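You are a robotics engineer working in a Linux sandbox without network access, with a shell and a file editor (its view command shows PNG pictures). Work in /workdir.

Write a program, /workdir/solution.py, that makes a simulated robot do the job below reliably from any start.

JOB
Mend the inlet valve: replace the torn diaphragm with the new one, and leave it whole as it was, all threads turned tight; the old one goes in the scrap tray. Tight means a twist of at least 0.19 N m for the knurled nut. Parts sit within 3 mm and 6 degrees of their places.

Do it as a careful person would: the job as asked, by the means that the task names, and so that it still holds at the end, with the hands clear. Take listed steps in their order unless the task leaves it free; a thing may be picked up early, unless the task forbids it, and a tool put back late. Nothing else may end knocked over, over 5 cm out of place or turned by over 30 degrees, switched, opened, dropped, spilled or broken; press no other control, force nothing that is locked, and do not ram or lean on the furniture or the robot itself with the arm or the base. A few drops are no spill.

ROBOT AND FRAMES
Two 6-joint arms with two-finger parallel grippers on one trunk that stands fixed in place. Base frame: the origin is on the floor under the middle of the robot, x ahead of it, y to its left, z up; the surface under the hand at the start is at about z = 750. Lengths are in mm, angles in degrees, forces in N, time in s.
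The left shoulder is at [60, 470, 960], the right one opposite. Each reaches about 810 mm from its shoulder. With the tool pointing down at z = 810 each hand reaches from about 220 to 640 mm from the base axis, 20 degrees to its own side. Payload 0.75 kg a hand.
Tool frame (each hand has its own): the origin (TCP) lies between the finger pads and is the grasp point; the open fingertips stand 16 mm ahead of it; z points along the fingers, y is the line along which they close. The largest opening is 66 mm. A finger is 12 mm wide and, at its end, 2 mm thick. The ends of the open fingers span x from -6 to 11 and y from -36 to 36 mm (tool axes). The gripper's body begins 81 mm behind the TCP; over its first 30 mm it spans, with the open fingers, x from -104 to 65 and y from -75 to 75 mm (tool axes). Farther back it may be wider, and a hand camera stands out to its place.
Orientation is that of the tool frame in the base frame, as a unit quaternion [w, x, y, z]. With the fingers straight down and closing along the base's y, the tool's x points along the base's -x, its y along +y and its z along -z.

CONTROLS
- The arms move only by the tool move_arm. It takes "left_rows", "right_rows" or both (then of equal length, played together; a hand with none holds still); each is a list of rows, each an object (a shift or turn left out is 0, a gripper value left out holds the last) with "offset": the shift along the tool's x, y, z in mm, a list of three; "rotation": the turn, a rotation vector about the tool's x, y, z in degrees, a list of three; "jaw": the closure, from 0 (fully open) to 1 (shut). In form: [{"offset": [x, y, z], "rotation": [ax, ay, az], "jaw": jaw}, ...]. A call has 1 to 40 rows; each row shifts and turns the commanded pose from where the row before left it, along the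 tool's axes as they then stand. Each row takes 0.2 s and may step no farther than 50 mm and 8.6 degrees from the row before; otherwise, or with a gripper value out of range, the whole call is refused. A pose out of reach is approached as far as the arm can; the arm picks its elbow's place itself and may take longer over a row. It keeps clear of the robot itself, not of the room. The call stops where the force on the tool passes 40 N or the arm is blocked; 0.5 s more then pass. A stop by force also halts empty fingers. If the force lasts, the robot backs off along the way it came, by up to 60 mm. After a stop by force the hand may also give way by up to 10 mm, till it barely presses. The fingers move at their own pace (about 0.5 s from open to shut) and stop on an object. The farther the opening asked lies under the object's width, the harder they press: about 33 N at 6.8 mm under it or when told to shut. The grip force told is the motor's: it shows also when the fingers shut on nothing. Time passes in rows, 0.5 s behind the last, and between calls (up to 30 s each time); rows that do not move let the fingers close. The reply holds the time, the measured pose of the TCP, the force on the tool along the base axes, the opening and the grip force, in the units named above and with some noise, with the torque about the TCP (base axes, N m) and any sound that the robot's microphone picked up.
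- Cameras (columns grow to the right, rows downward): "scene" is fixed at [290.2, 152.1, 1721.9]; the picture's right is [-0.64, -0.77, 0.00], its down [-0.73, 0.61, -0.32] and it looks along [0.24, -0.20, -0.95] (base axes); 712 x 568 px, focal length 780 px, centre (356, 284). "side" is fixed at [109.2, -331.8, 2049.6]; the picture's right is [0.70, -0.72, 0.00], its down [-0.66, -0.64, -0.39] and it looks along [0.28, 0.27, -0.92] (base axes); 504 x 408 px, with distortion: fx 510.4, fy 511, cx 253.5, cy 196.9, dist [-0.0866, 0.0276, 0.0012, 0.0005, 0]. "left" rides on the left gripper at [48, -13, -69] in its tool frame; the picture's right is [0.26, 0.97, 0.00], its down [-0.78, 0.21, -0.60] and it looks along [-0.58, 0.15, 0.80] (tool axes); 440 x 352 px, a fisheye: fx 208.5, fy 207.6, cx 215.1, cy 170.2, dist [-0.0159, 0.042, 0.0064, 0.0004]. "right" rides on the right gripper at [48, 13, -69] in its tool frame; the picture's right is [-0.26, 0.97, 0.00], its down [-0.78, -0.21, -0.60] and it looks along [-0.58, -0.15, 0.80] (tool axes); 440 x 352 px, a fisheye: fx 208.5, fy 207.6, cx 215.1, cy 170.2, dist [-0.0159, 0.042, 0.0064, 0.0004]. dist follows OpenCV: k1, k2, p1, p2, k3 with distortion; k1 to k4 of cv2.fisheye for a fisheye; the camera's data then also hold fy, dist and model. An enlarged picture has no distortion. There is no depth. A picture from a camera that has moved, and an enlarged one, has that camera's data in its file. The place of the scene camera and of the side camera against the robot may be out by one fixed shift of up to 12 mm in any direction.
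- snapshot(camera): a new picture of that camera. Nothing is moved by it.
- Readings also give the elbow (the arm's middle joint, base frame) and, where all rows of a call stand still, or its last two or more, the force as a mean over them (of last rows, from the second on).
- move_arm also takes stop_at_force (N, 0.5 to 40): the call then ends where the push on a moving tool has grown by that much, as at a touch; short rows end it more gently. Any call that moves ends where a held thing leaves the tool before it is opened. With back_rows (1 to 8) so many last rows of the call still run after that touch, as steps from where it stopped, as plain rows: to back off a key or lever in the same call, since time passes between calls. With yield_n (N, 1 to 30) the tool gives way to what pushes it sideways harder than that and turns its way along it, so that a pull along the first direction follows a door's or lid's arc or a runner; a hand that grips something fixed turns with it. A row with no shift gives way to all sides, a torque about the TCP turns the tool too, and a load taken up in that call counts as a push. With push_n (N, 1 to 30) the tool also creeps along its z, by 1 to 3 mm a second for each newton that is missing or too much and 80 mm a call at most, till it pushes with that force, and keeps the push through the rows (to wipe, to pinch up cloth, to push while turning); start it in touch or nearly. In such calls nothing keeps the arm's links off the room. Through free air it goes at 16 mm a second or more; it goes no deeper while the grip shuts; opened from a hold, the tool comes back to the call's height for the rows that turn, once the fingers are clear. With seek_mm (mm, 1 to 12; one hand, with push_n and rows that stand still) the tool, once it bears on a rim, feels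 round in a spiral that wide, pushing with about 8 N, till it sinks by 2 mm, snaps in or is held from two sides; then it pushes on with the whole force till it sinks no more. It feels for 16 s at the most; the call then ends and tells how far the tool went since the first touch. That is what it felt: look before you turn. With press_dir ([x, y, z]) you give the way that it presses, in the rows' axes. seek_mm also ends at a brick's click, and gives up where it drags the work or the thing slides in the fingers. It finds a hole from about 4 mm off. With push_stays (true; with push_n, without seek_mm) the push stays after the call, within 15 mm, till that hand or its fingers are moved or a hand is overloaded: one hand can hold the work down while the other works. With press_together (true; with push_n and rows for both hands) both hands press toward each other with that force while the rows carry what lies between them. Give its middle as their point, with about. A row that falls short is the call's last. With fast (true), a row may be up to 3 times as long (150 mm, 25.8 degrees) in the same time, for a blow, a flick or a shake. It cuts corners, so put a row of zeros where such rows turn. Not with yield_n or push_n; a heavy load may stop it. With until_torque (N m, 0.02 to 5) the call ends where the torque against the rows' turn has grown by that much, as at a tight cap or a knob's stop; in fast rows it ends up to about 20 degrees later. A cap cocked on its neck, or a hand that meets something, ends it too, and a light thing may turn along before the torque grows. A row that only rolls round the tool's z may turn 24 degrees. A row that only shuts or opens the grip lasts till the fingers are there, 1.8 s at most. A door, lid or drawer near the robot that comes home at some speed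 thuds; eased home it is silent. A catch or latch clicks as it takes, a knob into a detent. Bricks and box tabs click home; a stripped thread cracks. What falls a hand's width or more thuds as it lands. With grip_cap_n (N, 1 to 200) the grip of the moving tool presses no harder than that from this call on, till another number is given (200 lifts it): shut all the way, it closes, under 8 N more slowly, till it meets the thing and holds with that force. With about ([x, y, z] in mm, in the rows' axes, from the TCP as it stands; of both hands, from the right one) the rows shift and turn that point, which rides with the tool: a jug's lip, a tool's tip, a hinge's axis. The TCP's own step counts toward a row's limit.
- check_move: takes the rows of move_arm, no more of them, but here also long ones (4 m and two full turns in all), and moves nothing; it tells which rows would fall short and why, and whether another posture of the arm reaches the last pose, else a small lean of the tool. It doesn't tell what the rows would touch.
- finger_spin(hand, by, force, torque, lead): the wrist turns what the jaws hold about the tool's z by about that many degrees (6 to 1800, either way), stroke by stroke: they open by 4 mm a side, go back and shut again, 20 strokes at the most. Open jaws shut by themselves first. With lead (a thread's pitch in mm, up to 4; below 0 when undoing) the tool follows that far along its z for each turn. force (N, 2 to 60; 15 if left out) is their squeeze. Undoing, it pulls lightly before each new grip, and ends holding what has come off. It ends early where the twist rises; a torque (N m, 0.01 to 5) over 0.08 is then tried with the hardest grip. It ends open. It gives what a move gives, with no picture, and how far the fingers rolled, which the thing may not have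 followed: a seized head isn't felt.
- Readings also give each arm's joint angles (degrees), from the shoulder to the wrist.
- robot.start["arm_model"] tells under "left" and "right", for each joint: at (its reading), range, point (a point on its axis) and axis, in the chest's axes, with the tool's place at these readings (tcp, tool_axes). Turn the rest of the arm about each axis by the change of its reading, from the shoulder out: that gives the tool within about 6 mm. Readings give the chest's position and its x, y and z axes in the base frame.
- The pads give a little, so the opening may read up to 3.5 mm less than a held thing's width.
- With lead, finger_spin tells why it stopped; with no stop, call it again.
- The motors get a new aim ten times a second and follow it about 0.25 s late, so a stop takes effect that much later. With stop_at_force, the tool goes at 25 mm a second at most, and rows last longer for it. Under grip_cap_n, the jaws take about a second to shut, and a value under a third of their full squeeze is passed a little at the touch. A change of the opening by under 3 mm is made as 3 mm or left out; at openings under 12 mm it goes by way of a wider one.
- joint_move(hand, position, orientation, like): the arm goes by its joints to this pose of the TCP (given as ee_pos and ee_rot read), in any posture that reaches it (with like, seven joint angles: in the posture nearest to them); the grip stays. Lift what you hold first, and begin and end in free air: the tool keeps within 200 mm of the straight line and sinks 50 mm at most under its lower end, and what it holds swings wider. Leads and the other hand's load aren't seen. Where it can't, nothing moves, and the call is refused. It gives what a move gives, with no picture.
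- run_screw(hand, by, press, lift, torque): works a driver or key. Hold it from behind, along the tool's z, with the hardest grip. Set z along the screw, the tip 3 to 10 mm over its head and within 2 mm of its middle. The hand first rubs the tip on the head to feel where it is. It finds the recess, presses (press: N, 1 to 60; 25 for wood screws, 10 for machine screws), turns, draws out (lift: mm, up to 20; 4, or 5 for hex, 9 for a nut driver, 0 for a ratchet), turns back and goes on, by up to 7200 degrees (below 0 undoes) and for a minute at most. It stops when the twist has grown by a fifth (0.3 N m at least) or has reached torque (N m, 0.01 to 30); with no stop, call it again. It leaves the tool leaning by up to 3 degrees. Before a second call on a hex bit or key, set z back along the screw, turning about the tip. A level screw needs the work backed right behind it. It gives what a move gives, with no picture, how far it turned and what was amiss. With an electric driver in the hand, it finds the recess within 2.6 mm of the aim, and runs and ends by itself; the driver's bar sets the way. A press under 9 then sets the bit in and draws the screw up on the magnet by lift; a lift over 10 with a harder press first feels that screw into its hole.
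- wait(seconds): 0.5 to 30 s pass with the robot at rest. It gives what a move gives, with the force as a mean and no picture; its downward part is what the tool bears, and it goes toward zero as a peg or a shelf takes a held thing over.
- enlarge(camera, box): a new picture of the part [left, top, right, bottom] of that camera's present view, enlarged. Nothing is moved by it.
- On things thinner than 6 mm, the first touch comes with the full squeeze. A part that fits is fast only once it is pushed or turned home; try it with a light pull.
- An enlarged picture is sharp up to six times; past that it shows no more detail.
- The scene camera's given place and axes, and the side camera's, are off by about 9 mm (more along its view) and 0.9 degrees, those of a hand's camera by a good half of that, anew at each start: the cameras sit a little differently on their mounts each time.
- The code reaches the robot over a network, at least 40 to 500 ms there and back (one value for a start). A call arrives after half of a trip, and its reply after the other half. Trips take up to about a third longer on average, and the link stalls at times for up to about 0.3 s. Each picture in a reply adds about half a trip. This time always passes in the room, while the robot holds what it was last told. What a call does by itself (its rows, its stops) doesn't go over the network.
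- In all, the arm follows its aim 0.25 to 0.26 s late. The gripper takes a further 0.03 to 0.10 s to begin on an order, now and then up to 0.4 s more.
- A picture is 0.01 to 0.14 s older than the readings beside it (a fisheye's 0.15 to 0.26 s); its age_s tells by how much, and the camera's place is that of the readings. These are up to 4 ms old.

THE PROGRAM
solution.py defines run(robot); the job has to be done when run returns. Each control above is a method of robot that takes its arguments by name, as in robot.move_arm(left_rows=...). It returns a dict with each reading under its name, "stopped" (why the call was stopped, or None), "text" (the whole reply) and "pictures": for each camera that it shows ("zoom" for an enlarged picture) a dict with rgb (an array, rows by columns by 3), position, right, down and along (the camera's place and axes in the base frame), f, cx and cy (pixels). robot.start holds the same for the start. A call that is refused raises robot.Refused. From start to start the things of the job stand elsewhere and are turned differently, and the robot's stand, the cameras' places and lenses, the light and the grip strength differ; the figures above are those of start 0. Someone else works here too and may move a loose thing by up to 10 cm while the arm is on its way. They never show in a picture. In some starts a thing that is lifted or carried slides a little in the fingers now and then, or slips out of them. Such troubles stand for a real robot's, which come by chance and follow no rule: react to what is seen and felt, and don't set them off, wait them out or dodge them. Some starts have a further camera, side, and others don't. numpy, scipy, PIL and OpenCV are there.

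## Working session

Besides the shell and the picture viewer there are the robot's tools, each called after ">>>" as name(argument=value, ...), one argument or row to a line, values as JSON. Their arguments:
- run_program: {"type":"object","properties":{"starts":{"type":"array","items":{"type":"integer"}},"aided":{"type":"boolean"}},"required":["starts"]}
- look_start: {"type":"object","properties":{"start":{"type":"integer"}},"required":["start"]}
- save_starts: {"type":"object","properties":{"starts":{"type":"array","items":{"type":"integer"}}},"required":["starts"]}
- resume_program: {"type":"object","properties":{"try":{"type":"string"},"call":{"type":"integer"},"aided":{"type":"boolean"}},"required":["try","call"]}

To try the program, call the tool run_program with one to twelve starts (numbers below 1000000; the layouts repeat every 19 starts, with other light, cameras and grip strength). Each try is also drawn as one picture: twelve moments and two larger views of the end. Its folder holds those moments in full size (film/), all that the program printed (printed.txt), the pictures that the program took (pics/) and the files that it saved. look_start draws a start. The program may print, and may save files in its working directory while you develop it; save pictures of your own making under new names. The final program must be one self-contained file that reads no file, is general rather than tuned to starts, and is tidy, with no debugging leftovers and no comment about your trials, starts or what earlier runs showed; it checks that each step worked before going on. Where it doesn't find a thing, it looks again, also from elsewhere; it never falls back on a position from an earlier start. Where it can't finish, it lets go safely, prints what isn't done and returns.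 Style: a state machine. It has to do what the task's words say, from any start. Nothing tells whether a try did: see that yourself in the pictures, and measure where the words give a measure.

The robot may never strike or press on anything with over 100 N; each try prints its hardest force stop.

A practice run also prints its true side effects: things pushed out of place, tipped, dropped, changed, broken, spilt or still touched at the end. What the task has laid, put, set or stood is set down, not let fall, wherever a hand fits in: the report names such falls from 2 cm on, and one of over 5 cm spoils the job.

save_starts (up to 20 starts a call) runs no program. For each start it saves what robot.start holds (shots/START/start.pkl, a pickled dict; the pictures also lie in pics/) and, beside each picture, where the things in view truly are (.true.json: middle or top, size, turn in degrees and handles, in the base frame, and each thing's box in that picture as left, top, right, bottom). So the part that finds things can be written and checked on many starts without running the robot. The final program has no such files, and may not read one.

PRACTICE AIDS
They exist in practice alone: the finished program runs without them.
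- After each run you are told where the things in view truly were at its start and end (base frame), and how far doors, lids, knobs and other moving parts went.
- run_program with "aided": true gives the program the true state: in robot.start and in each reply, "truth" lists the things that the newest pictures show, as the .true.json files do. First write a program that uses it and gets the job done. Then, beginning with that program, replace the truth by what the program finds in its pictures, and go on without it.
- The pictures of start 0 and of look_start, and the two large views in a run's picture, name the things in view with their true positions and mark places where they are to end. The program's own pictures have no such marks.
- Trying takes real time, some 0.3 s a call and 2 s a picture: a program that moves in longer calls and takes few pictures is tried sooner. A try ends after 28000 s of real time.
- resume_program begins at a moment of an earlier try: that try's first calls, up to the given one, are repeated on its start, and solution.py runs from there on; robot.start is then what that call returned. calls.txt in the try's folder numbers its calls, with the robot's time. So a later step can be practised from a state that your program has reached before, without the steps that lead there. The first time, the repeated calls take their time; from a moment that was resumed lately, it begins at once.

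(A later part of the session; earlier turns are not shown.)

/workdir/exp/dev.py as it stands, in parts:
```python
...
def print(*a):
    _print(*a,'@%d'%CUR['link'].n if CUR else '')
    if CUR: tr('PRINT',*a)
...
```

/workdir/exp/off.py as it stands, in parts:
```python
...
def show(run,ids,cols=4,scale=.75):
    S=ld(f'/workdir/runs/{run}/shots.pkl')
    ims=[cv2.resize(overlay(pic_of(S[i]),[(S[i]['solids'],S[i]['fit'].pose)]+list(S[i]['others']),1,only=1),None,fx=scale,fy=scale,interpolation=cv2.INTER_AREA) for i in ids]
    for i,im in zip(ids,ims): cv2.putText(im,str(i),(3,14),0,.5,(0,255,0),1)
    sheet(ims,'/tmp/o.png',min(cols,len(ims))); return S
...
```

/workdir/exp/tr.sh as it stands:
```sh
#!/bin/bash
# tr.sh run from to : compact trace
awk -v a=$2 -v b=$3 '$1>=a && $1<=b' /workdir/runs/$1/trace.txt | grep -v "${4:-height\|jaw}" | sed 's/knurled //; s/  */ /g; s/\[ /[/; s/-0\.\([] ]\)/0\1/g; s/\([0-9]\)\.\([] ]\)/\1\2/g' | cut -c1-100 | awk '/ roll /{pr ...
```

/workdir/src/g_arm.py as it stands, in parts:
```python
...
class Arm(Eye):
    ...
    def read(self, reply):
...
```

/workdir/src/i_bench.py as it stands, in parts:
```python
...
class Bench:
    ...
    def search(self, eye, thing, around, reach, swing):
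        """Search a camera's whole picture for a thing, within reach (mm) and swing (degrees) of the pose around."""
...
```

View /workdir/runs/043_start109/film.png

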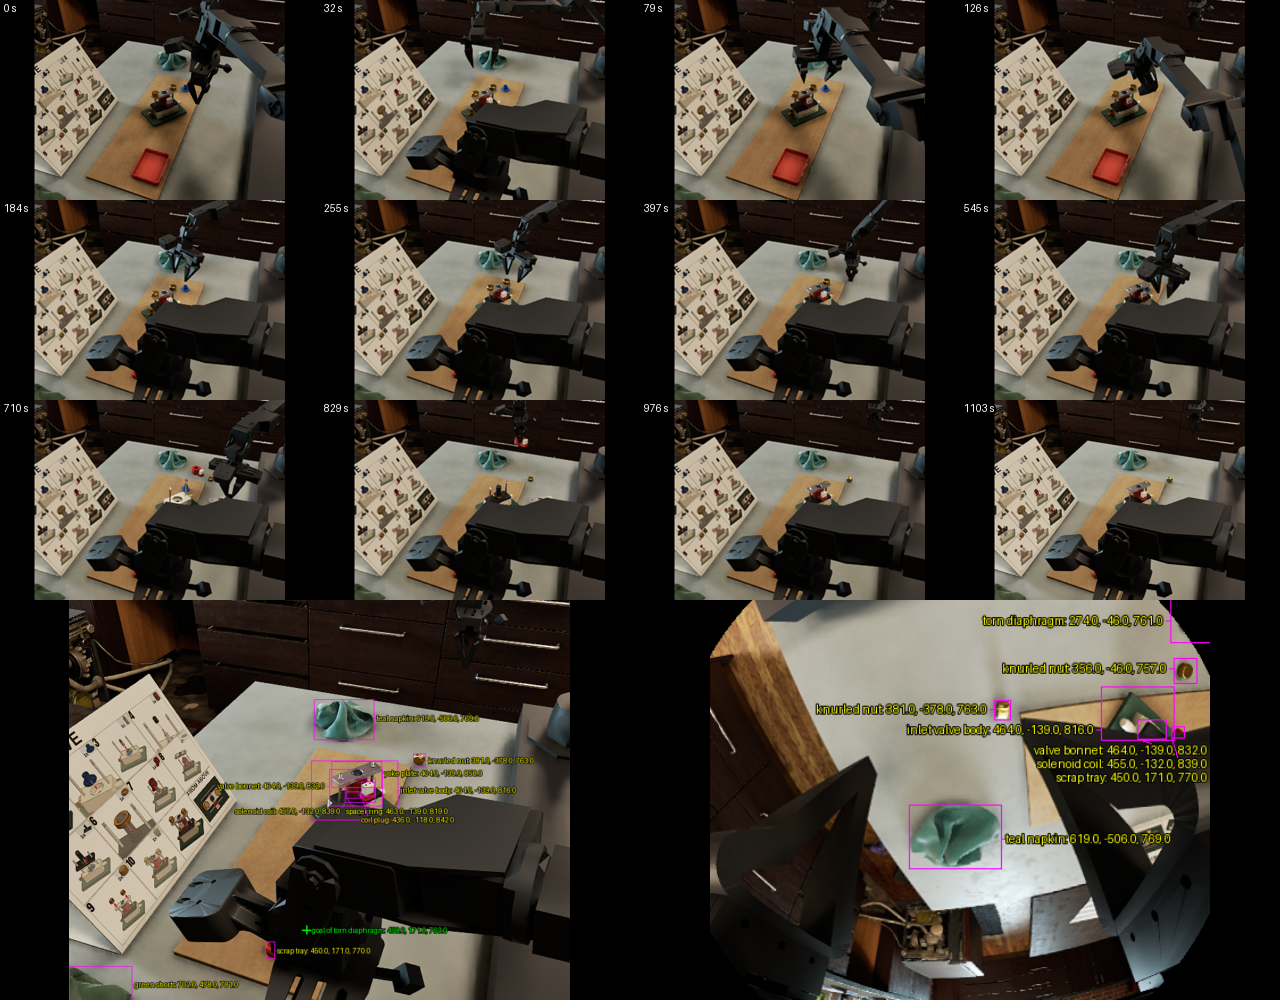

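```bash
cd /workdir && python3 - <<'E'
import glob,re
for f in sorted(glob.glob('runs/0[34]*/trace.txt')):
    if f[5:8]<'038': continue
    n=0
    for l in open(f):
        if '@hand' in l:
            n+=1
            v=[float(x) for x in re.search(r'\[(.*)\]',l).group(1).split()]
            if max(map(abs,v[:3]))>2.2 or max(map(abs,v[3:]))>3.5: print(f[5:-10],' '.join(l.split()))
E
for a in "039_start16 418 430" "041_start10 646 658" "043_start104 346 356"; do echo; exp/tr.sh $a NOTHING; done
```

```text
038_start0 466 see#103 r torn diaphragm@hand 0.42 n132 [-2.9 -1.8 -1.9 -2.1 8.2 0. ]
038_start0 471 see#105 r torn diaphragm@hand 0.43 n162 [ 2.7 0.5 1. 1.8 -6.9 0. ]
038_start0 491 see#109 r new diaphragm@hand 0.63 n194 [-0.2 -2.3 1.3 0.1 -0.9 0.1]
038_start0 491 see#110 r new diaphragm@hand 0.71 n223 [-0.2 -2. 2.3 -0.7 -0.8 -0. ]
038_start0 850 see#188 l torn diaphragm@hand 0.39 n149 [ 1.5 2.1 -3.1 0.3 -0.3 0. ]
038_start0 856 see#191 l torn diaphragm@hand 0.39 n143 [ 1.5 2.2 -3.3 0.4 -0.3 0. ]
038_start4 413 see#103 r torn diaphragm@hand 0.34 n108 [ 5.4 1.4 -1.8 4.9 -18.3 0.1]
038_start4 836 see#201 l torn diaphragm@hand 0.40 n148 [-0.9 0.3 -1.4 -3. 4.8 -0. ]
038_start4 842 see#204 l torn diaphragm@hand 0.33 n109 [ 2.9 1.5 -4.3 3.8 -6.9 0. ]
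039_start1 376 see#87 r plunger@hand 0.50 n53 [-2.8 -0.6 -1.2 0.8 -1.7 -0. ]
039_start1 405 see#93 r torn diaphragm@hand 0.30 n88 [-2.5 -0. -0.1 -1.8 6.8 -0. ]
039_start1 410 see#95 r torn diaphragm@hand 0.38 n139 [-0.8 -1.8 -2.4 -0.8 1.8 -0. ]
039_start1 554 see#121 r bonnet@hand 0.94 n63 [ 0.1 -0.5 -4.8 -0.4 0. 0.2]
039_start1 909 see#195 l torn diaphragm@hand 0.44 n149 [ 1.7 2.9 -2.6 0.3 -0.1 0. ]
039_start16 338 see#80 l knurled nut@hand 0.61 n137 [ 1.6 -0.4 4.4 -0.3 -1.2 -0. ]
039_start16 596 see#138 l bonnet@hand 0.69 n90 [ 0.2 -0.4 -0.7 -0.4 -1.5 3.8]
039_start16 615 see#140 l bonnet@hand 0.63 n87 [ 3.3 0.5 -0.3 0.3 -3.3 3.7]
039_start16 615 see#141 l bonnet@hand 1.00 n138 [ 3.5 0.2 -3. 0. -4.5 4. ]
039_start3 395 see#95 r torn diaphragm@hand 0.45 n152 [-0.3 -0.9 -3.2 0.5 -0.7 0. ]
039_start3 562 see#137 r yoke@hand 0.81 n212 [ 0.6 0. -3.5 -0.1 -1.6 -0.3]
039_start3 823 see#200 l torn diaphragm@hand 0.45 n164 [ 0.9 1.1 -3.3 0.7 -0. 0. ]
039_start5 378 see#96 r torn diaphragm@hand 0.33 n96 [-1.9 -0.8 -3.8 -0.1 -0.3 0. ]
039_start5 383 see#98 r torn diaphragm@hand 0.37 n113 [-3.5 -1.3 -4.2 -0.9 3.5 -0. ]
039_start5 739 see#179 l torn diaphragm@hand 0.35 n125 [ 0.4 0.9 -2.8 -0.6 0.2 -0. ]
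039_start5 745 see#182 l torn diaphragm@hand 0.50 n172 [ 0.9 1.2 -3.4 -0.5 0.1 -0. ]
039_start8 229 see#59 r knurled nut@hand 0.64 n136 [-1.2 1.9 -3. 0.8 0.5 0. ]
039_start9 515 see#118 l torn diaphragm@hand 0.39 n103 [-0.1 0.2 -2. 1.9 6.9 -0.1]
039_start9 521 see#121 l torn diaphragm@hand 0.34 n108 [ 1.3 -0.9 -2. -1.1 -4.5 0. ]
040_start10 300 see#86 r knurled nut@hand 0.70 n154 [-0.2 1. 3.6 0.2 0.2 0. ]
040_start10 522 see#139 r torn diaphragm@hand 0.40 n127 [-2.4 -0.6 -0.8 -1.4 5.1 -0. ]
040_start10 605 see#166 r bonnet@hand 0.75 n75 [-0.8 -0.1 -0. -0.2 0.6 -3.6]
040_start10 669 see#193 r bonnet@hand 0.74 n81 [-0.3 -0.6 -0.1 -0.4 0.6 -6.9]
040_start10 669 see#194 r bonnet@hand 0.99 n104 [-0.2 -0.3 -1.3 -0.2 -2.1 -7.7]
040_start11 124 see#36 r new diaphragm@hand 0.43 n149 [ 0.2 -0.2 -3.2 -0.1 0. 0. ]
040_start11 384 see#83 l knurled nut@hand 0.70 n129 [ 0.2 0.1 3.2 0.2 -0.9 0. ]
040_start11 677 see#149 l yoke@hand 0.82 n206 [-0.2 -0.1 -2.5 -0. 0.8 -0. ]
040_start12 467 see#98 r torn diaphragm@hand 0.34 n114 [-0.3 -1.1 -2.6 0.1 -0.7 -0. ]
040_start12 983 see#199 l torn diaphragm@hand 0.46 n159 [ 1.1 1.6 -2.3 0.5 -0.4 0. ]
040_start14 478 see#105 r torn diaphragm@hand 0.39 n123 [-0.8 -0.8 -2.3 -0.5 2.1 -0. ]
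040_start14 618 see#136 r yoke@hand 0.95 n268 [-1.5 0.3 2.9 -0.3 0.3 -0.5]
040_start14 908 see#192 l torn diaphragm@hand 0.38 n141 [ 0.9 1. -3.3 -0.4 -0.7 0. ]
040_start2 359 see#80 r knurled nut@hand 0.67 n146 [-0.1 -0.1 3. 0.1 -0. 0. ]
040_start2 504 see#112 r torn diaphragm@hand 0.34 n104 [ 3.4 0.4 -4.2 1.2 -4.5 0. ]
040_start2 928 see#195 l torn diaphragm@hand 0.51 n172 [-1.1 -1.9 -4.2 0.1 -0.1 0. ]
040_start7 476 see#110 l torn diaphragm@hand 0.41 n154 [ 1.8 -0.3 0.4 -2.5 -9.7 0. ]
041_start10 525 see#124 r bonnet@hand 0.67 n93 [-3.7 0. 1.2 0.2 2.2 -0.4]
041_start10 525 see#125 r bonnet@hand 1.00 n96 [-4.1 0. 1.9 0. 0.8 -0.8]
041_start10 620 see#144 r yoke@hand 0.76 n218 [-0.3 -0.1 2.5 -0. -0.2 0.1]
041_start10 630 see#147 r yoke@hand 0.69 n184 [ 0.1 0. -2.8 -0.1 -0.3 -0.2]
041_start13 886 see#189 l torn diaphragm@hand 0.42 n157 [ 2.3 1.9 -0.5 2.5 -1.6 -0. ]
041_start13 886 see#190 l torn diaphragm@hand 0.45 n153 [ 1.6 3.1 -0. -1.3 0.1 -0. ]
041_start15 223 see#57 r knurled nut@hand 0.70 n134 [ 0.1 0.8 3.5 -2.3 -0.2 0. ]
041_start15 485 see#117 r new diaphragm@hand 0.37 n99 [ 2.3 -1.4 0.4 -1. -1.5 0. ]
041_start15 485 see#118 r new diaphragm@hand 0.45 n118 [ 2.3 -1.7 1.1 -1.8 -2.2 0. ]
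041_start15 498 see#121 r new diaphragm@hand 0.39 n114 [ 0.3 -0.2 1.1 -3.7 -7.2 -0.1]
041_start15 507 see#124 r new diaphragm@hand 0.42 n111 [-0. 0.2 1.8 -2.8 -6.7 -0.1]
041_start17 435 see#92 r plunger@hand 0.33 n70 [ 5.8 1.6 -2.1 3.5 -13.6 0.1]
041_start17 466 see#98 r torn diaphragm@hand 0.38 n132 [ 1.3 0.2 -2.3 -0.3 0.6 -0. ]
041_start18 434 see#95 r torn diaphragm@hand 0.42 n141 [-0.3 -0.5 -3. -0.1 -0. 0. ]
041_start18 901 see#190 l torn diaphragm@hand 0.39 n136 [ 0.9 1.5 -2.4 -0.2 -0.2 -0. ]
041_start18 907 see#193 l torn diaphragm@hand 0.37 n119 [ 0.7 2. -3.8 -0.4 -0.3 -0. ]
041_start6 407 see#96 r torn diaphragm@hand 0.38 n136 [-0.2 -1.1 -2.6 0.1 0.2 -0. ]
041_start6 834 see#178 l torn diaphragm@hand 0.51 n180 [ 2.1 2.4 -0.3 0.7 -0.4 -0. ]
042_start18 405 see#4 r plunger@hand 0.26 n23 [-6. -1.9 -0.4 -0.3 1.3 -0. ]
042_start18 455 see#21 r plunger@hand 0.68 n100 [ 0.6 0.3 -7.5 0.1 1.1 -0. ]
043_start100 419 see#95 r torn diaphragm@hand 0.35 n105 [-1.7 -0.8 -2.8 -0.1 0.4 -0. ]
043_start100 514 see#118 r coil@hand 0.84 n234 [ 0.3 0.1 2.6 0.1 -0.3 0.1]
043_start100 847 see#184 l torn diaphragm@hand 0.32 n121 [ 2.6 1.3 -0. 1.6 -1.4 -0. ]
043_start100 847 see#185 l torn diaphragm@hand 0.49 n187 [ 2.2 3.2 1.3 0.2 -0.5 -0. ]
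043_start101 398 see#92 r torn diaphragm@hand 0.31 n84 [-3.1 -0.8 -3.2 -0.2 1.2 -0. ]
043_start101 587 see#131 r yoke@hand 0.94 n268 [-0.9 0.2 3.5 -0.4 0.3 -0.2]
043_start102 123 see#35 r new diaphragm@hand 0.32 n109 [ 1.3 -2.4 0.4 -0.5 -0.2 0. ]
043_start102 123 see#36 r new diaphragm@hand 0.35 n117 [ 1.1 -2.6 0. -0.4 -0. 0. ]
043_start102 128 see#37 r new diaphragm@hand 0.30 n105 [ 0.4 -3.2 0.5 -0.8 -0.3 0. ]
043_start102 128 see#38 r new diaphragm@hand 0.30 n103 [ 1.4 -2.6 -0.5 -0.2 -0.1 0. ]
043_start102 474 see#113 l torn diaphragm@hand 0.36 n120 [ 1. -1.2 -3.1 0.3 -0.3 0. ]
043_start103 495 see#122 r new diaphragm@hand 0.40 n110 [ 0.7 -0.2 -5.6 -2. -0.4 0. ]
043_start103 511 see#124 r new diaphragm@hand 0.40 n104 [ 1.1 -1.4 -0.4 -3.6 -2.5 0. ]
043_start103 511 see#125 r new diaphragm@hand 0.41 n106 [ 1.1 -1.7 -2.3 -4.2 -2.8 0. ]
043_start103 688 see#163 r knurled nut@hand 0.63 n127 [-0.5 1.6 2.6 -1.1 -0.7 0. ]
043_start103 790 see#185 r knurled nut@hand 0.68 n120 [-0.1 0.9 -4.5 2. 1.1 -0. ]
043_start104 329 see#73 l knurled nut@hand 0.60 n127 [ 0.2 0.1 4.7 -0.3 -1.3 0. ]
043_start104 334 see#75 l knurled nut@hand 0.54 n118 [-0. 0.1 -2.8 0.4 1.7 -0. ]
043_start104 372 see#84 l yoke@hand 0.84 n256 [ 0.6 0. 2.4 0.1 -0. 0.3]
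043_start104 503 see#116 l new diaphragm@hand 0.82 n264 [-0.5 0. 3.1 -0. 0. -0. ]
043_start104 576 see#132 l coil@hand 0.81 n243 [-0.3 -0.3 2.7 0.5 -0.1 -3.6]
043_start104 576 see#133 l coil@hand 0.84 n248 [-0.5 -0.3 3.1 0.5 -0.4 -3.3]
043_start104 619 see#141 l yoke@hand 0.63 n192 [ 2.3 0.4 1.6 0.4 -1.3 0.2]
043_start104 619 see#142 l yoke@hand 0.88 n268 [ 2.7 0.1 3.4 -0.1 0.3 0.9]
043_start104 741 see#168 l knurled nut@hand 0.46 n106 [-2.5 0.1 1.7 -0.1 0.6 -0. ]
043_start104 741 see#169 l knurled nut@hand 0.64 n137 [-1.9 -0.1 2.3 0. 0.8 0. ]
043_start106 475 see#102 l plunger@hand 0.30 n56 [ 0.3 -0.2 -3.5 1.1 1.7 -0. ]
043_start106 548 see#119 l new diaphragm@hand 0.73 n183 [-0.8 -0.1 0.2 -0.5 4.3 0. ]
043_start106 562 see#121 l new diaphragm@hand 0.70 n182 [-1. -0.2 0.2 -0.9 5. 0. ]
043_start106 562 see#122 l new diaphragm@hand 0.71 n184 [-0.9 -0.2 0.4 -0.9 5.3 0. ]
043_start107 450 see#103 r torn diaphragm@hand 0.43 n140 [-1.3 -0.2 -2.5 0.3 -0.9 0. ]
043_start107 899 see#192 l torn diaphragm@hand 0.42 n161 [ 0.7 0.7 -3. 0.4 0.1 -0. ]
043_start108 643 see#139 r knurled nut@hand 0.75 n162 [ 0.3 0.2 3.6 -0.1 0. -0. ]
043_start109 398 see#85 r coil@hand 0.88 n237 [-0.2 0.4 -5.5 3.1 2.5 -0.2]
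043_start109 477 see#104 r torn diaphragm@hand 0.40 n131 [-3. -1. -2.5 -2.8 10.3 0. ]
043_start109 482 see#106 r torn diaphragm@hand 0.38 n130 [-3. -0.9 -2.7 -2.8 10. 0. ]
043_start110 448 see#102 r torn diaphragm@hand 0.47 n142 [-3.5 -1.7 -1.3 -0.9 3.8 -0. ]
043_start111 354 see#77 r yoke@hand 0.70 n195 [ 0.3 0. 2.3 0.5 0. -0.5]
043_start111 354 see#78 r yoke@hand 0.89 n251 [ 0.5 -0.1 3.1 -0.3 -0.2 -0.4]
043_start111 438 see#98 r plunger@hand 0.32 n47 [-3.1 -1.3 0.5 -0.8 2.4 -0. ]
043_start111 564 see#126 r coil@hand 0.54 n178 [ 1.1 -1.1 1.1 -1. -1. 4. ]
043_start111 564 see#127 r coil@hand 0.84 n273 [ 1. -1.1 3.2 -0.7 0.3 3.9]
043_start111 603 see#135 r yoke@hand 0.83 n236 [ 0.4 0.5 2.5 0.8 -0.5 -0.7]
043_start111 603 see#136 r yoke@hand 0.96 n275 [ 0.3 0.1 3.4 -0.4 0.2 -0.6]
043_start111 645 see#147 r knurled nut@hand 0.60 n134 [-0.3 -2.4 1.2 -0.9 0.1 0. ]

 420 see#97 l valve 0.97 n381 [0 0.4 0 0.4 0 0.1]
 422 see#98 l valve 0.96 n332 [0.5 -0.1 0.5 0.3 -0.2 0 ]
 423 settle [0.1 -0.6 -0.8]
 424 jaw 0 19.2
 426 STOP stopped in row 13 (left hand): the held thing left the tool; the commanded pose is now the
 426 PRINT strip: the bonnet has slipped out of the fingers
 426 RECOVER bonnet
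 428 jaw 26 26.0

 646 see#150 r nut 0.73 n106 [-0.9 -0.7 -2.4 -0.3 0.3 0 ]
 648 see#151 r nut 0.76 n84 [0 0 -0.9 0 0 0 ]
 649 settle [0.1 -0.6 -0.2]
 650 jaw 0 24.0
 653 see#152 r nut@hand 0.56 n122 [-0.3 0 0.9 -0.2 0.1 0 ]
 653 INSERT right nut t 842
 654 STOP stopped in row 1 (right hand): the held thing left the tool; the commanded pose is now the
 658 see#153 r valve 0.77 n265 [-0.3 0.5 -0.8 0 -0.1 0 ]

 347 see#78 l valve 0.89 n569 [-1.3 0.6 -1.9 -0.1 0.1 0.4]
 350 settle [0.2 0.1 -1.5]
 351 jaw 0 28.8
 352 STOP stopped in row 6 (left hand): the held thing left the tool; the commanded pose is now the 
 352 PRINT strip: the yoke has slipped out of the fingers
 352 RECOVER yoke
 354 jaw 26 26.0
```

```bash
cd /workdir && cat src/g_arm.py
```

```text
# ---------------------------------------------------------------- one arm

FULL_OPENING = 66.0
DOWN = turn(y=np.pi)
# How far each joint's command leads it against friction, and how quickly its sag under weight is learnt.
FRICTION = np.radians([0.14, 0.8, 0.28, 0.22, 0.22, 0.2])
SAG_GAIN = np.array([0.1, 0.7, 0.6, 0.2, 0.2, 0.1])
STIRRED = np.radians([0.04, 0.06, 0.06, 0.1, 0.1, 0.15])
STIFFNESS = np.array([1250, 6000, 4200, 1300, 3000, 170]) / DEG   # N mm for a radian


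class Arm(Eye):
    """Moves one arm in true poses: the motors' readings plus the offsets that the survey has found."""

    def __init__(self, robot, side):
        super().__init__(robot, side)
        start = robot.start
        self.sign = 1 if side == 'left' else -1
        self.chain = Chain(start['arm_model'][side], rigid(np.transpose(start['chest axes']), start['chest position']))
        self.offsets = np.zeros(6)
        self.read(start)
        self.told_mount = self.mount = inv(self.tool) @ camera_pose(self.lens)
        self.aim = self.angles.copy()
        self.aim_known = False
        self.sag, self.friction = np.radians([0, -0.6, -0.2, 0, 0, 0]), FRICTION.copy()

    def read(self, reply):
        side = self.name
        w, x, y, z = reply[side + '_ee_rot']
        self.angles = np.radians(np.array(reply[side + '_joint angles'])[JOINTS])
        self.sharpen(rigid(Rotation.from_quat([x, y, z, w]).as_matrix(), reply[side + '_ee_pos']), 0.05 * DEG)
        self.opening = reply[side + '_opening']
        self.force = np.array(reply.get(side + '_mean force', reply[side + '_wrist_force']))
        self.moment = np.array(reply[side + '_moment'])
        return reply

    def sharpen(self, told, doubt):
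        """Correct the joint angles, which are known within doubt, by a reading of the tool's pose."""
        pose, slopes, _ = self.chain.solve(self.angles)
        weights = 1 / np.array([0.1, 0.1, 0.1, 0.001, 0.001, 0.001])
        matrix = np.vstack([slopes * weights[:, None], np.eye(6) / doubt])
        wanted = np.r_[pose_gap(pose, told) * weights, np.zeros(6)]
        self.angles = self.angles + np.linalg.lstsq(matrix, wanted, rcond=None)[0]

    @property
    def tool(self):
        return self.chain.pose(self.angles + self.offsets)

    @property
    def camera(self):
        return self.tool @ self.mount

    def angles_for(self, pose):
        """The readings at which the tool truly has this pose."""
        angles = self.chain.angles(pose)
        if angles is None:
            raise Trouble(f'a pose is out of the {self.name} arm\'s reach')
        angles -= self.offsets
        return np.r_[angles[:5], wrap(angles[5])]

    def reaches(self, pose, elbow=24.0, roll=165.0):
        """Whether the arm can take a pose with its elbow bent and its wrist rolled within these degrees."""
        angles = self.chain.angles(pose)
        return angles is not None and elbow < angles[2] / DEG < 165 and abs(wrap(angles[5] - self.offsets[5])) < roll * DEG

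    def eased(self, pose):
        """The pose, with the fingers leant outward as far as it takes to keep the elbow bent."""
        axis = unit(np.cross(pose[:3, 3] - self.chain.shoulder, [0, 0, 1]))
        for lean in np.arange(0, 45, 3) * DEG:
            leant = rigid(turn(*axis * lean)[:3, :3] @ pose[:3, :3], pose[:3, 3])
            if self.reaches(leant, 30, 181):
                return leant
        return pose

    def rolled(self, pose, roll):
        """The pose, turned about the tool's axis till the last joint reads roll."""
        return self.chain.pose(np.r_[self.angles_for(pose)[:5], roll] + self.offsets)

    def play(self, aims, jaw=None, free=True, **options):
        """Command a list of joint angles, one row each. Gives the reason for a stop, or None."""
        if np.any(np.array(aims) < self.chain.range[:, 0]) or np.any(np.array(aims) > self.chain.range[:, 1]):
            raise Trouble(f'a pose is beyond the {self.name} arm\'s joints')
        before, trend = self.angles, aims[-1] - ([self.aim] + list(aims))[max(len(aims) - 4, 0)]
        for first in range(0, len(aims), 40):
            batch = [self.aim] + list(aims[first:first + 40])
            poses = [self.chain.pose(aim) for aim in batch]
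            steps = [to_vector(inv(a) @ b) for a, b in zip(poses, poses[1:])]
            steps = [np.r_[np.zeros(5), self.chain.roll_way * (b[5] - a[5])] if np.array_equal(a[:5], b[:5]) else step
                     for a, b, step in zip(batch, batch[1:], steps)]
            rows = [{'offset': step[:3].tolist(), 'rotation': np.degrees(step[3:]).tolist()} for step in steps]
            if jaw is not None:
                rows[0]['jaw'] = float(np.clip(1 - jaw / FULL_OPENING, 0, 1))
            reply = self.read(self.robot.move_arm(**{self.name + '_rows': rows}, **options))
            self.aim = batch[-1].copy()
            if reply['stopped']:
                self.lose_aim()
                return reply['stopped']
        if free and self.aim_known:
            self.learn(self.angles - before, trend)
        return None

    def learn(self, went, trend):
        """A joint that has just moved in free air shows the lead it needs; one that stuck shows a bound."""
        way = np.sign(went)
        moved = (np.abs(went) > STIRRED) & (went * trend > 0)
        load = self.aim - self.angles - self.sag
        error = np.where(moved, load - way * self.friction, load - np.clip(load, -self.friction, self.friction))
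        self.sag = self.sag + SAG_GAIN * error
        self.friction = np.clip(self.friction + 0.12 * error * np.where(moved, way, np.sign(load)), 0.5 * FRICTION, 1.8 * FRICTION)

    def lose_aim(self):
        """After a stop the command lies near the tool, but it is not told where."""
        self.aim, self.aim_known = self.angles.copy(), False

    def fix_aim(self):
        """Rows add up small errors. In free air, make the command known again by giving it outright."""
        pose = self.chain.pose(self.aim)
        x, y, z, w = Rotation.from_matrix(pose[:3, :3]).as_quat()
        try:
            self.read(self.robot.joint_move(hand=self.name, position=pose[:3, 3].tolist(), orientation=[w, x, y, z],
                                            like=np.insert(np.degrees(self.aim), 2, 0.0).tolist()))
            self.aim_known = True
        except self.robot.Refused:
            pass

    def open_to(self, opening, **options):
        return self.play([self.aim], jaw=opening, free=False, **options)

    def roll_to(self, angle, pace=23.5, **options):
        """Turn the last joint alone."""
        count = max(1, int(np.ceil(abs(angle - self.aim[5]) / (pace * DEG))))
        return self.play([np.r_[self.aim[:5], a] for a in np.linspace(self.aim[5], angle, count + 1)[1:]], free=False, **options)

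    def line(self, end, pace=20.0, swing=6.0):
        """Joint angles along the straight way from the present command to the command end."""
        start, goal = self.chain.pose(self.aim), self.chain.pose(end)
        gap = pose_gap(start, goal)
        count = int(max(1, np.ceil(np.linalg.norm(gap[:3]) / pace), np.ceil(np.linalg.norm(gap[3:]) / (swing * DEG))))
        aims = []
        for part in np.arange(1, count) / count:
            near = self.aim + part * (end - self.aim)
            pose = rigid(turn(*gap[3:] * part)[:3, :3] @ start[:3, :3], start[:3, 3] + gap[:3] * part)
            found = self.chain.angles(pose, near)
            aims.append(near if found is None else found)
        return aims + [end]

    def swing_to(self, end, jaw=None, pace=35.0):
        """Go by the joints to the command end, easing in and out and not dipping on the way."""
        start = self.aim
        poses = [self.chain.pose(start + part * (end - start)) for part in np.linspace(0, 1, 9)]
        gaps = np.array([pose_gap(a, b) for a, b in zip(poses, poses[1:])])
        need = max(np.linalg.norm(gaps[:, :3], axis=1).max() / pace, np.linalg.norm(gaps[:, 3:], axis=1).max() / (7.5 * DEG))
        speeds = np.r_[0.35, 0.7, np.ones(max(int(np.ceil(8 * need - 2.1)), 0)), 0.7, 0.35]
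        aims = []
        for part in np.cumsum(speeds) / speeds.sum():
            aim = start + part * (end - start)
            pose = self.chain.pose(aim)
            dip = poses[0][2, 3] + part * (poses[-1][2, 3] - poses[0][2, 3]) - pose[2, 3]
            raised = self.chain.angles(shift(z=dip) @ pose, aim) if dip > 1 else None
            aims.append(aim if raised is None else raised)
        return self.play(aims, jaw)

    def lead(self, goal):
        """The command that brings each joint to goal against its friction and its sag."""
        way = goal - self.angles
        held = np.clip(self.aim - goal - self.sag, -0.5 * self.friction, 0.5 * self.friction)
        return goal + self.sag + np.where(np.abs(way) > STIRRED, np.sign(way) * self.friction, held)

    def step_to(self, pose, pace=20.0, jaw=None, **options):
        """Go straight to a true pose."""
        return self.play(self.line(self.lead(self.angles_for(pose)), pace), jaw, **options)

    def travel(self, pose, jaw=None):
        """Go through free air to a true pose."""
        goal = self.angles_for(pose)
        self.fix_aim()
        stop = self.swing_to(self.lead(goal), jaw)
        if stop:
            raise Trouble(f'the {self.name} arm was stopped on its way: {stop}')

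    def rise(self, height, pace=12.0):
        """Go straight up to a height."""
        pose = self.tool
        if height > pose[2, 3] + 1:
            self.step_to(self.eased(shift(z=height - pose[2, 3]) @ pose), pace)

    def relax(self):
        """Stay, without pressing on anything."""
        self.play(self.line(self.angles + self.sag, 8.0, 3.0), free=False)

    def settle(self, pose, across=0.7, height=1.5, tries=11):
        """The joints stick and slip, so step towards a pose again and again. Gives the gap that is left."""
        for number in range(tries):
            gap = pose_gap(self.tool, pose) / max(0.7 + 0.12 * number, 1)
            if np.hypot(*gap[:2]) < across and abs(gap[2]) < height and np.linalg.norm(gap[3:]) < 1.5 * DEG:
                break
            if self.step_to(pose, 8.0):
                break
        return pose_gap(self.tool, pose)[:3]

    def swung(self, angles, height):
        """The joint angles with the shoulder alone turned till the tool is at a height."""
        angles = angles.copy()
        for _ in range(2):
            pose, slopes, _ = self.chain.solve(angles + self.offsets)
            angles[1] += (height - pose[2, 3]) / slopes[2, 1]
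        return angles

    def poise(self, pose, gap, across, tries=9):
        """Hover over a pose where a dip of the shoulder alone will lead to it."""
        hover = self.swung(self.angles_for(pose), pose[2, 3] + gap)
        for number in range(tries):
            miss = pose_gap(self.chain.pose(self.swung(self.angles, pose[2, 3]) + self.offsets), pose)
            level = abs(self.tool[2, 3] - pose[2, 3] - gap) < 0.5 * gap
            if level and np.hypot(*miss[:2]) < across * (1 + 0.1 * number) and np.linalg.norm(miss[3:]) < 1.5 * DEG:
                break
            if self.play(self.line(self.lead(hover), 8.0)):
                break

    def dip(self, height):
        """Go down a few millimetres by the shoulder alone, which keeps the other joints from slipping."""
        start, end = self.angles + self.sag, self.swung(self.angles, height) + self.sag
        lead = np.sign(end - start) * self.friction
        self.play([start] + list(np.linspace(start + 0.6 * lead, end + lead, 5)), free=False)
        if self.tool[2, 3] > height + 1.5 and self.aim_known:
            self.play(list(np.linspace(self.aim, self.aim + self.swung(self.angles, height) - self.angles, 4)[1:]), free=False)

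    def sink(self, pose, stride=9.0, lag=5.0):
        """Go down to a pose in strides, but no farther than where something bears the tool. Gives the height left."""
        above = self.tool[2, 3] - pose[2, 3]
        for height in np.linspace(above, 0, max(int(np.ceil(above / stride)), 1) + 1)[1:]:
            stop = self.step_to(shift(z=height) @ pose, 4.0, free=False)
            if stop or self.tool[2, 3] - pose[2, 3] - height > lag:
                break
        return self.tool[2, 3] - pose[2, 3]

    def shove(self, force, lever, twist):
        """Push with a force (N) that acts at lever from the TCP, and turn by twist about the upright."""
        slopes = self.chain.solve(self.angles + self.offsets)[1]
        way = np.linalg.solve(slopes, np.r_[unit(force[:2]), np.zeros(4)])
        bend = slopes.T @ np.r_[force, 0, 0, np.cross(lever, force)[2]] / STIFFNESS
        end = self.angles + self.sag + np.clip(way / (0.05 * DEG), -1, 1) * self.friction + bend
        end += np.linalg.solve(slopes, np.r_[np.zeros(5), twist])
        return self.play(self.line(end, 6.0, 2.0), free=False)

    def note_pose(self, picture):
        self.sharpen(camera_pose(picture) @ inv(self.told_mount), 0.15 * DEG)

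    def own_parts(self):
        return [(finger_solids(max(self.opening, 0.0)), inv(self.mount))]
```

```bash
cd /workdir && cat exp/off.py; grep -n "spot" runs/043_start109/trace.txt; ls runs/043_start109/pics | tail -5; cat > /tmp/a.py <<'E'
exec(open('/workdir/exp/off.py').read())
show('043_start109',[140,141,142,146,150,153,156,158,162,164,165,168],4,0.7)
E
python3 -W ignore /tmp/a.py
```

```text
# offline: gives all src + dev names, and ld(path)
import glob,os
os.environ['OMP_NUM_THREADS']='1'
_n=__name__; __name__='<run_path>'
for _f in sorted(glob.glob('/workdir/src/[a-z]_*.py'))+['/workdir/exp/dev.py']: exec(compile(open(_f).read(),_f,'exec'))
def ld(p): reg(); return pickle.load(open(p,'rb'))
def overlay(pic,scene,scale=2,col=(255,0,255),only=99):
    v=View(pic); im=cv2.resize(pic['rgb'],None,fx=scale,fy=scale,interpolation=cv2.INTER_CUBIC)
    for i,(m,p) in enumerate(scene[:only]):
        import copy
        mm=[copy.copy(s) for s in m]
        for s in mm: s.fit=True
        e=Edges(v,mm,p,[x for j,x in enumerate(scene) if j!=i],spacing=3,guard=1.0)
        for q in (v.project(apply(p,e.points))+.5)*scale-.5: cv2.circle(im,(int(round(q[0]*8)),int(round(q[1]*8))),5,col,-1,cv2.LINE_AA,3)
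    return im
def sheet(ims,path,cols=3):
    h=max(i.shape[0] for i in ims); w=max(i.shape[1] for i in ims); rows=-(-len(ims)//cols); o=np.zeros((rows*h,cols*w,3),np.uint8)
    for k,i in enumerate(ims): o[k//cols*h:k//cols*h+i.shape[0],k%cols*w:k%cols*w+i.shape[1]]=i
    cv2.imwrite(path,o[...,::-1])
def geofit(obs,build,P,free,iters=3,width=2.0,fixpose=False,verbose=True):
    """obs: list of dict(view,pose,others,key,prior,guess); build(P,key)->solids"""
    for it in range(iters):
        keys={o['key'] for o in obs}
        base={k:build(P,k) for k in keys}
        pert={n:{k:build({**P,n:P[n]+0.05},k) for k in keys} for n in free}
        H=np.zeros((len(free),)*2);g=np.zeros(len(free));store=[];res=[]
        for o in obs:
            v=o['view'];S=base[o['key']]; e=Edges(v,S,o['pose'],o['others'])
            if len(e.points)<10: store.append(None); continue
            px,J=edge_slopes(v,e,o['pose']); off,w=edge_offsets(v,e,px,width*1.5)
            w=np.minimum(w/0.4,1)/(1+(off/width)**2)**2/1.5**2; res.append(off[w>0.1])
            G=np.zeros((len(px),len(free))); si=e.origin[:,0].astype(int)
            for j,n in enumerate(free):
                for s in np.unique(si):
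                    m=si==s; C=pert[n][o['key']][s].corners; a=C[e.origin[m,1].astype(int)]; b=C[e.origin[m,2].astype(int)]
                    G[m,j]=np.sum((a+e.origin[m,3:4]*(b-a)-e.points[m])*J[m,:3],1)/0.05
            F=np.linalg.inv(o['prior']); A=J.T@(w[:,None]*J)+F; B=J.T@(w[:,None]*G); a=J.T@(w*off)-F@to_vector(inv(o['guess'])@o['pose'])
            Ai=np.linalg.inv(A); H+=G.T@(w[:,None]*G)-B.T@Ai@B; g+=G.T@(w*off)-B.T@Ai@a; store.append((Ai,B,a))
        H+=np.eye(len(free))*1.0
        d=np.linalg.solve(H,g)
        for n,x in zip(free,d): P[n]+=x
        for o,s in zip(obs,store):
            if s: o['pose']=o['pose']@from_vector(s[0]@(s[2]-s[1]@d))
    sd=np.sqrt(np.diag(np.linalg.inv(H)))
    if verbose: print('med res %.2f'%np.median(np.abs(np.concatenate(res))),' '.join('%s=%.2f(%.2f)'%(n,P[n],s) for n,s in zip(free,sd)))
def pic_of(s): return {**s['pic'],'rgb':cv2.imdecode(s['jpg'],1)}
def show(run,ids,cols=4,scale=.75):
    S=ld(f'/workdir/runs/{run}/shots.pkl')
    ims=[cv2.resize(overlay(pic_of(S[i]),[(S[i]['solids'],S[i]['fit'].pose)]+list(S[i]['others']),1,only=1),None,fx=scale,fy=scale,interpolation=cv2.INTER_AREA) for i in ids]
    for i,im in zip(ids,ims): cv2.putText(im,str(i),(3,14),0,.5,(0,255,0),1)
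    sheet(ims,'/tmp/o.png',min(cols,len(ims))); return S
def moves(run,step=3):
    S=ld(f'/workdir/runs/{run}/shots.pkl'); last=None; out=[]
    for i,s in enumerate(S):
        b=[t for t in s['truth'] or [] if 'body' in t['name']]
        if b:
            c=np.r_[b[0]['centre'][:2],b[0]['yaw']]
            if last is None or np.abs(c-last).max()>=step: out.append('@%d %d,%d,%d'%(s['call'],*c)); last=c
    _print(run,'; '.join(out))
def found_img(s,scale=2):
    v=View(pic_of(s)); pose=s['fit'].pose; e=Edges(v,s['solids'],pose,list(s['others']))
    px,_=edge_slopes(v,e,pose); noise=np.hypot(0.5,0.12*v.f/np.linalg.norm(pose[:3,3])); off,w=edge_offsets(v,e,px,1.6*noise/.6)
    im=cv2.resize(pic_of(s)['rgb'],None,fx=scale,fy=scale,interpolation=cv2.INTER_CUBIC)
    for q,o,ww in zip((px+.5)*scale-.5,off,w): cv2.circle(im,(int(q[0]*8),int(q[1]*8)),9,(0,255,0) if ww>.12 and abs(o)<2.2*noise else (255,255,0) if ww>.12 else (255,0,0),-1,cv2.LINE_AA,3)
    return im
def showf(run,ids,cols=3,scale=1):
    S=ld(f'/workdir/runs/{run}/shots.pkl'); sheet([found_img(S[i],scale) for i in ids],'/tmp/o.png',min(cols,len(ids))); return S
102: 169   spot torn diaphragm [280. -44. 749.]
103: 169   spot bonnet [ 304. -140.  749.]
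104: 169   spot yoke [ 316. -252.  749.]
105: 169   spot coil [ 464. -428.  749.]
106: 169   spot knurled nut [ 384. -388.  749.]
107: 169   spot knurled nut [360. -44. 749.]
169: 250   spot knurled nut [ 384. -388.  749.]
236: 342   spot knurled nut [360. -44. 749.]
250: 366   spot yoke [ 316. -252.  749.]
263: 393   spot coil [ 464. -432.  749.]
277: 419   spot bonnet [ 300. -140.  749.]
315: 477   spot torn diaphragm [280. -44. 749.]
832_zoom.png
838_left.json
838_left.png
839_zoom.json
839_zoom.png
```

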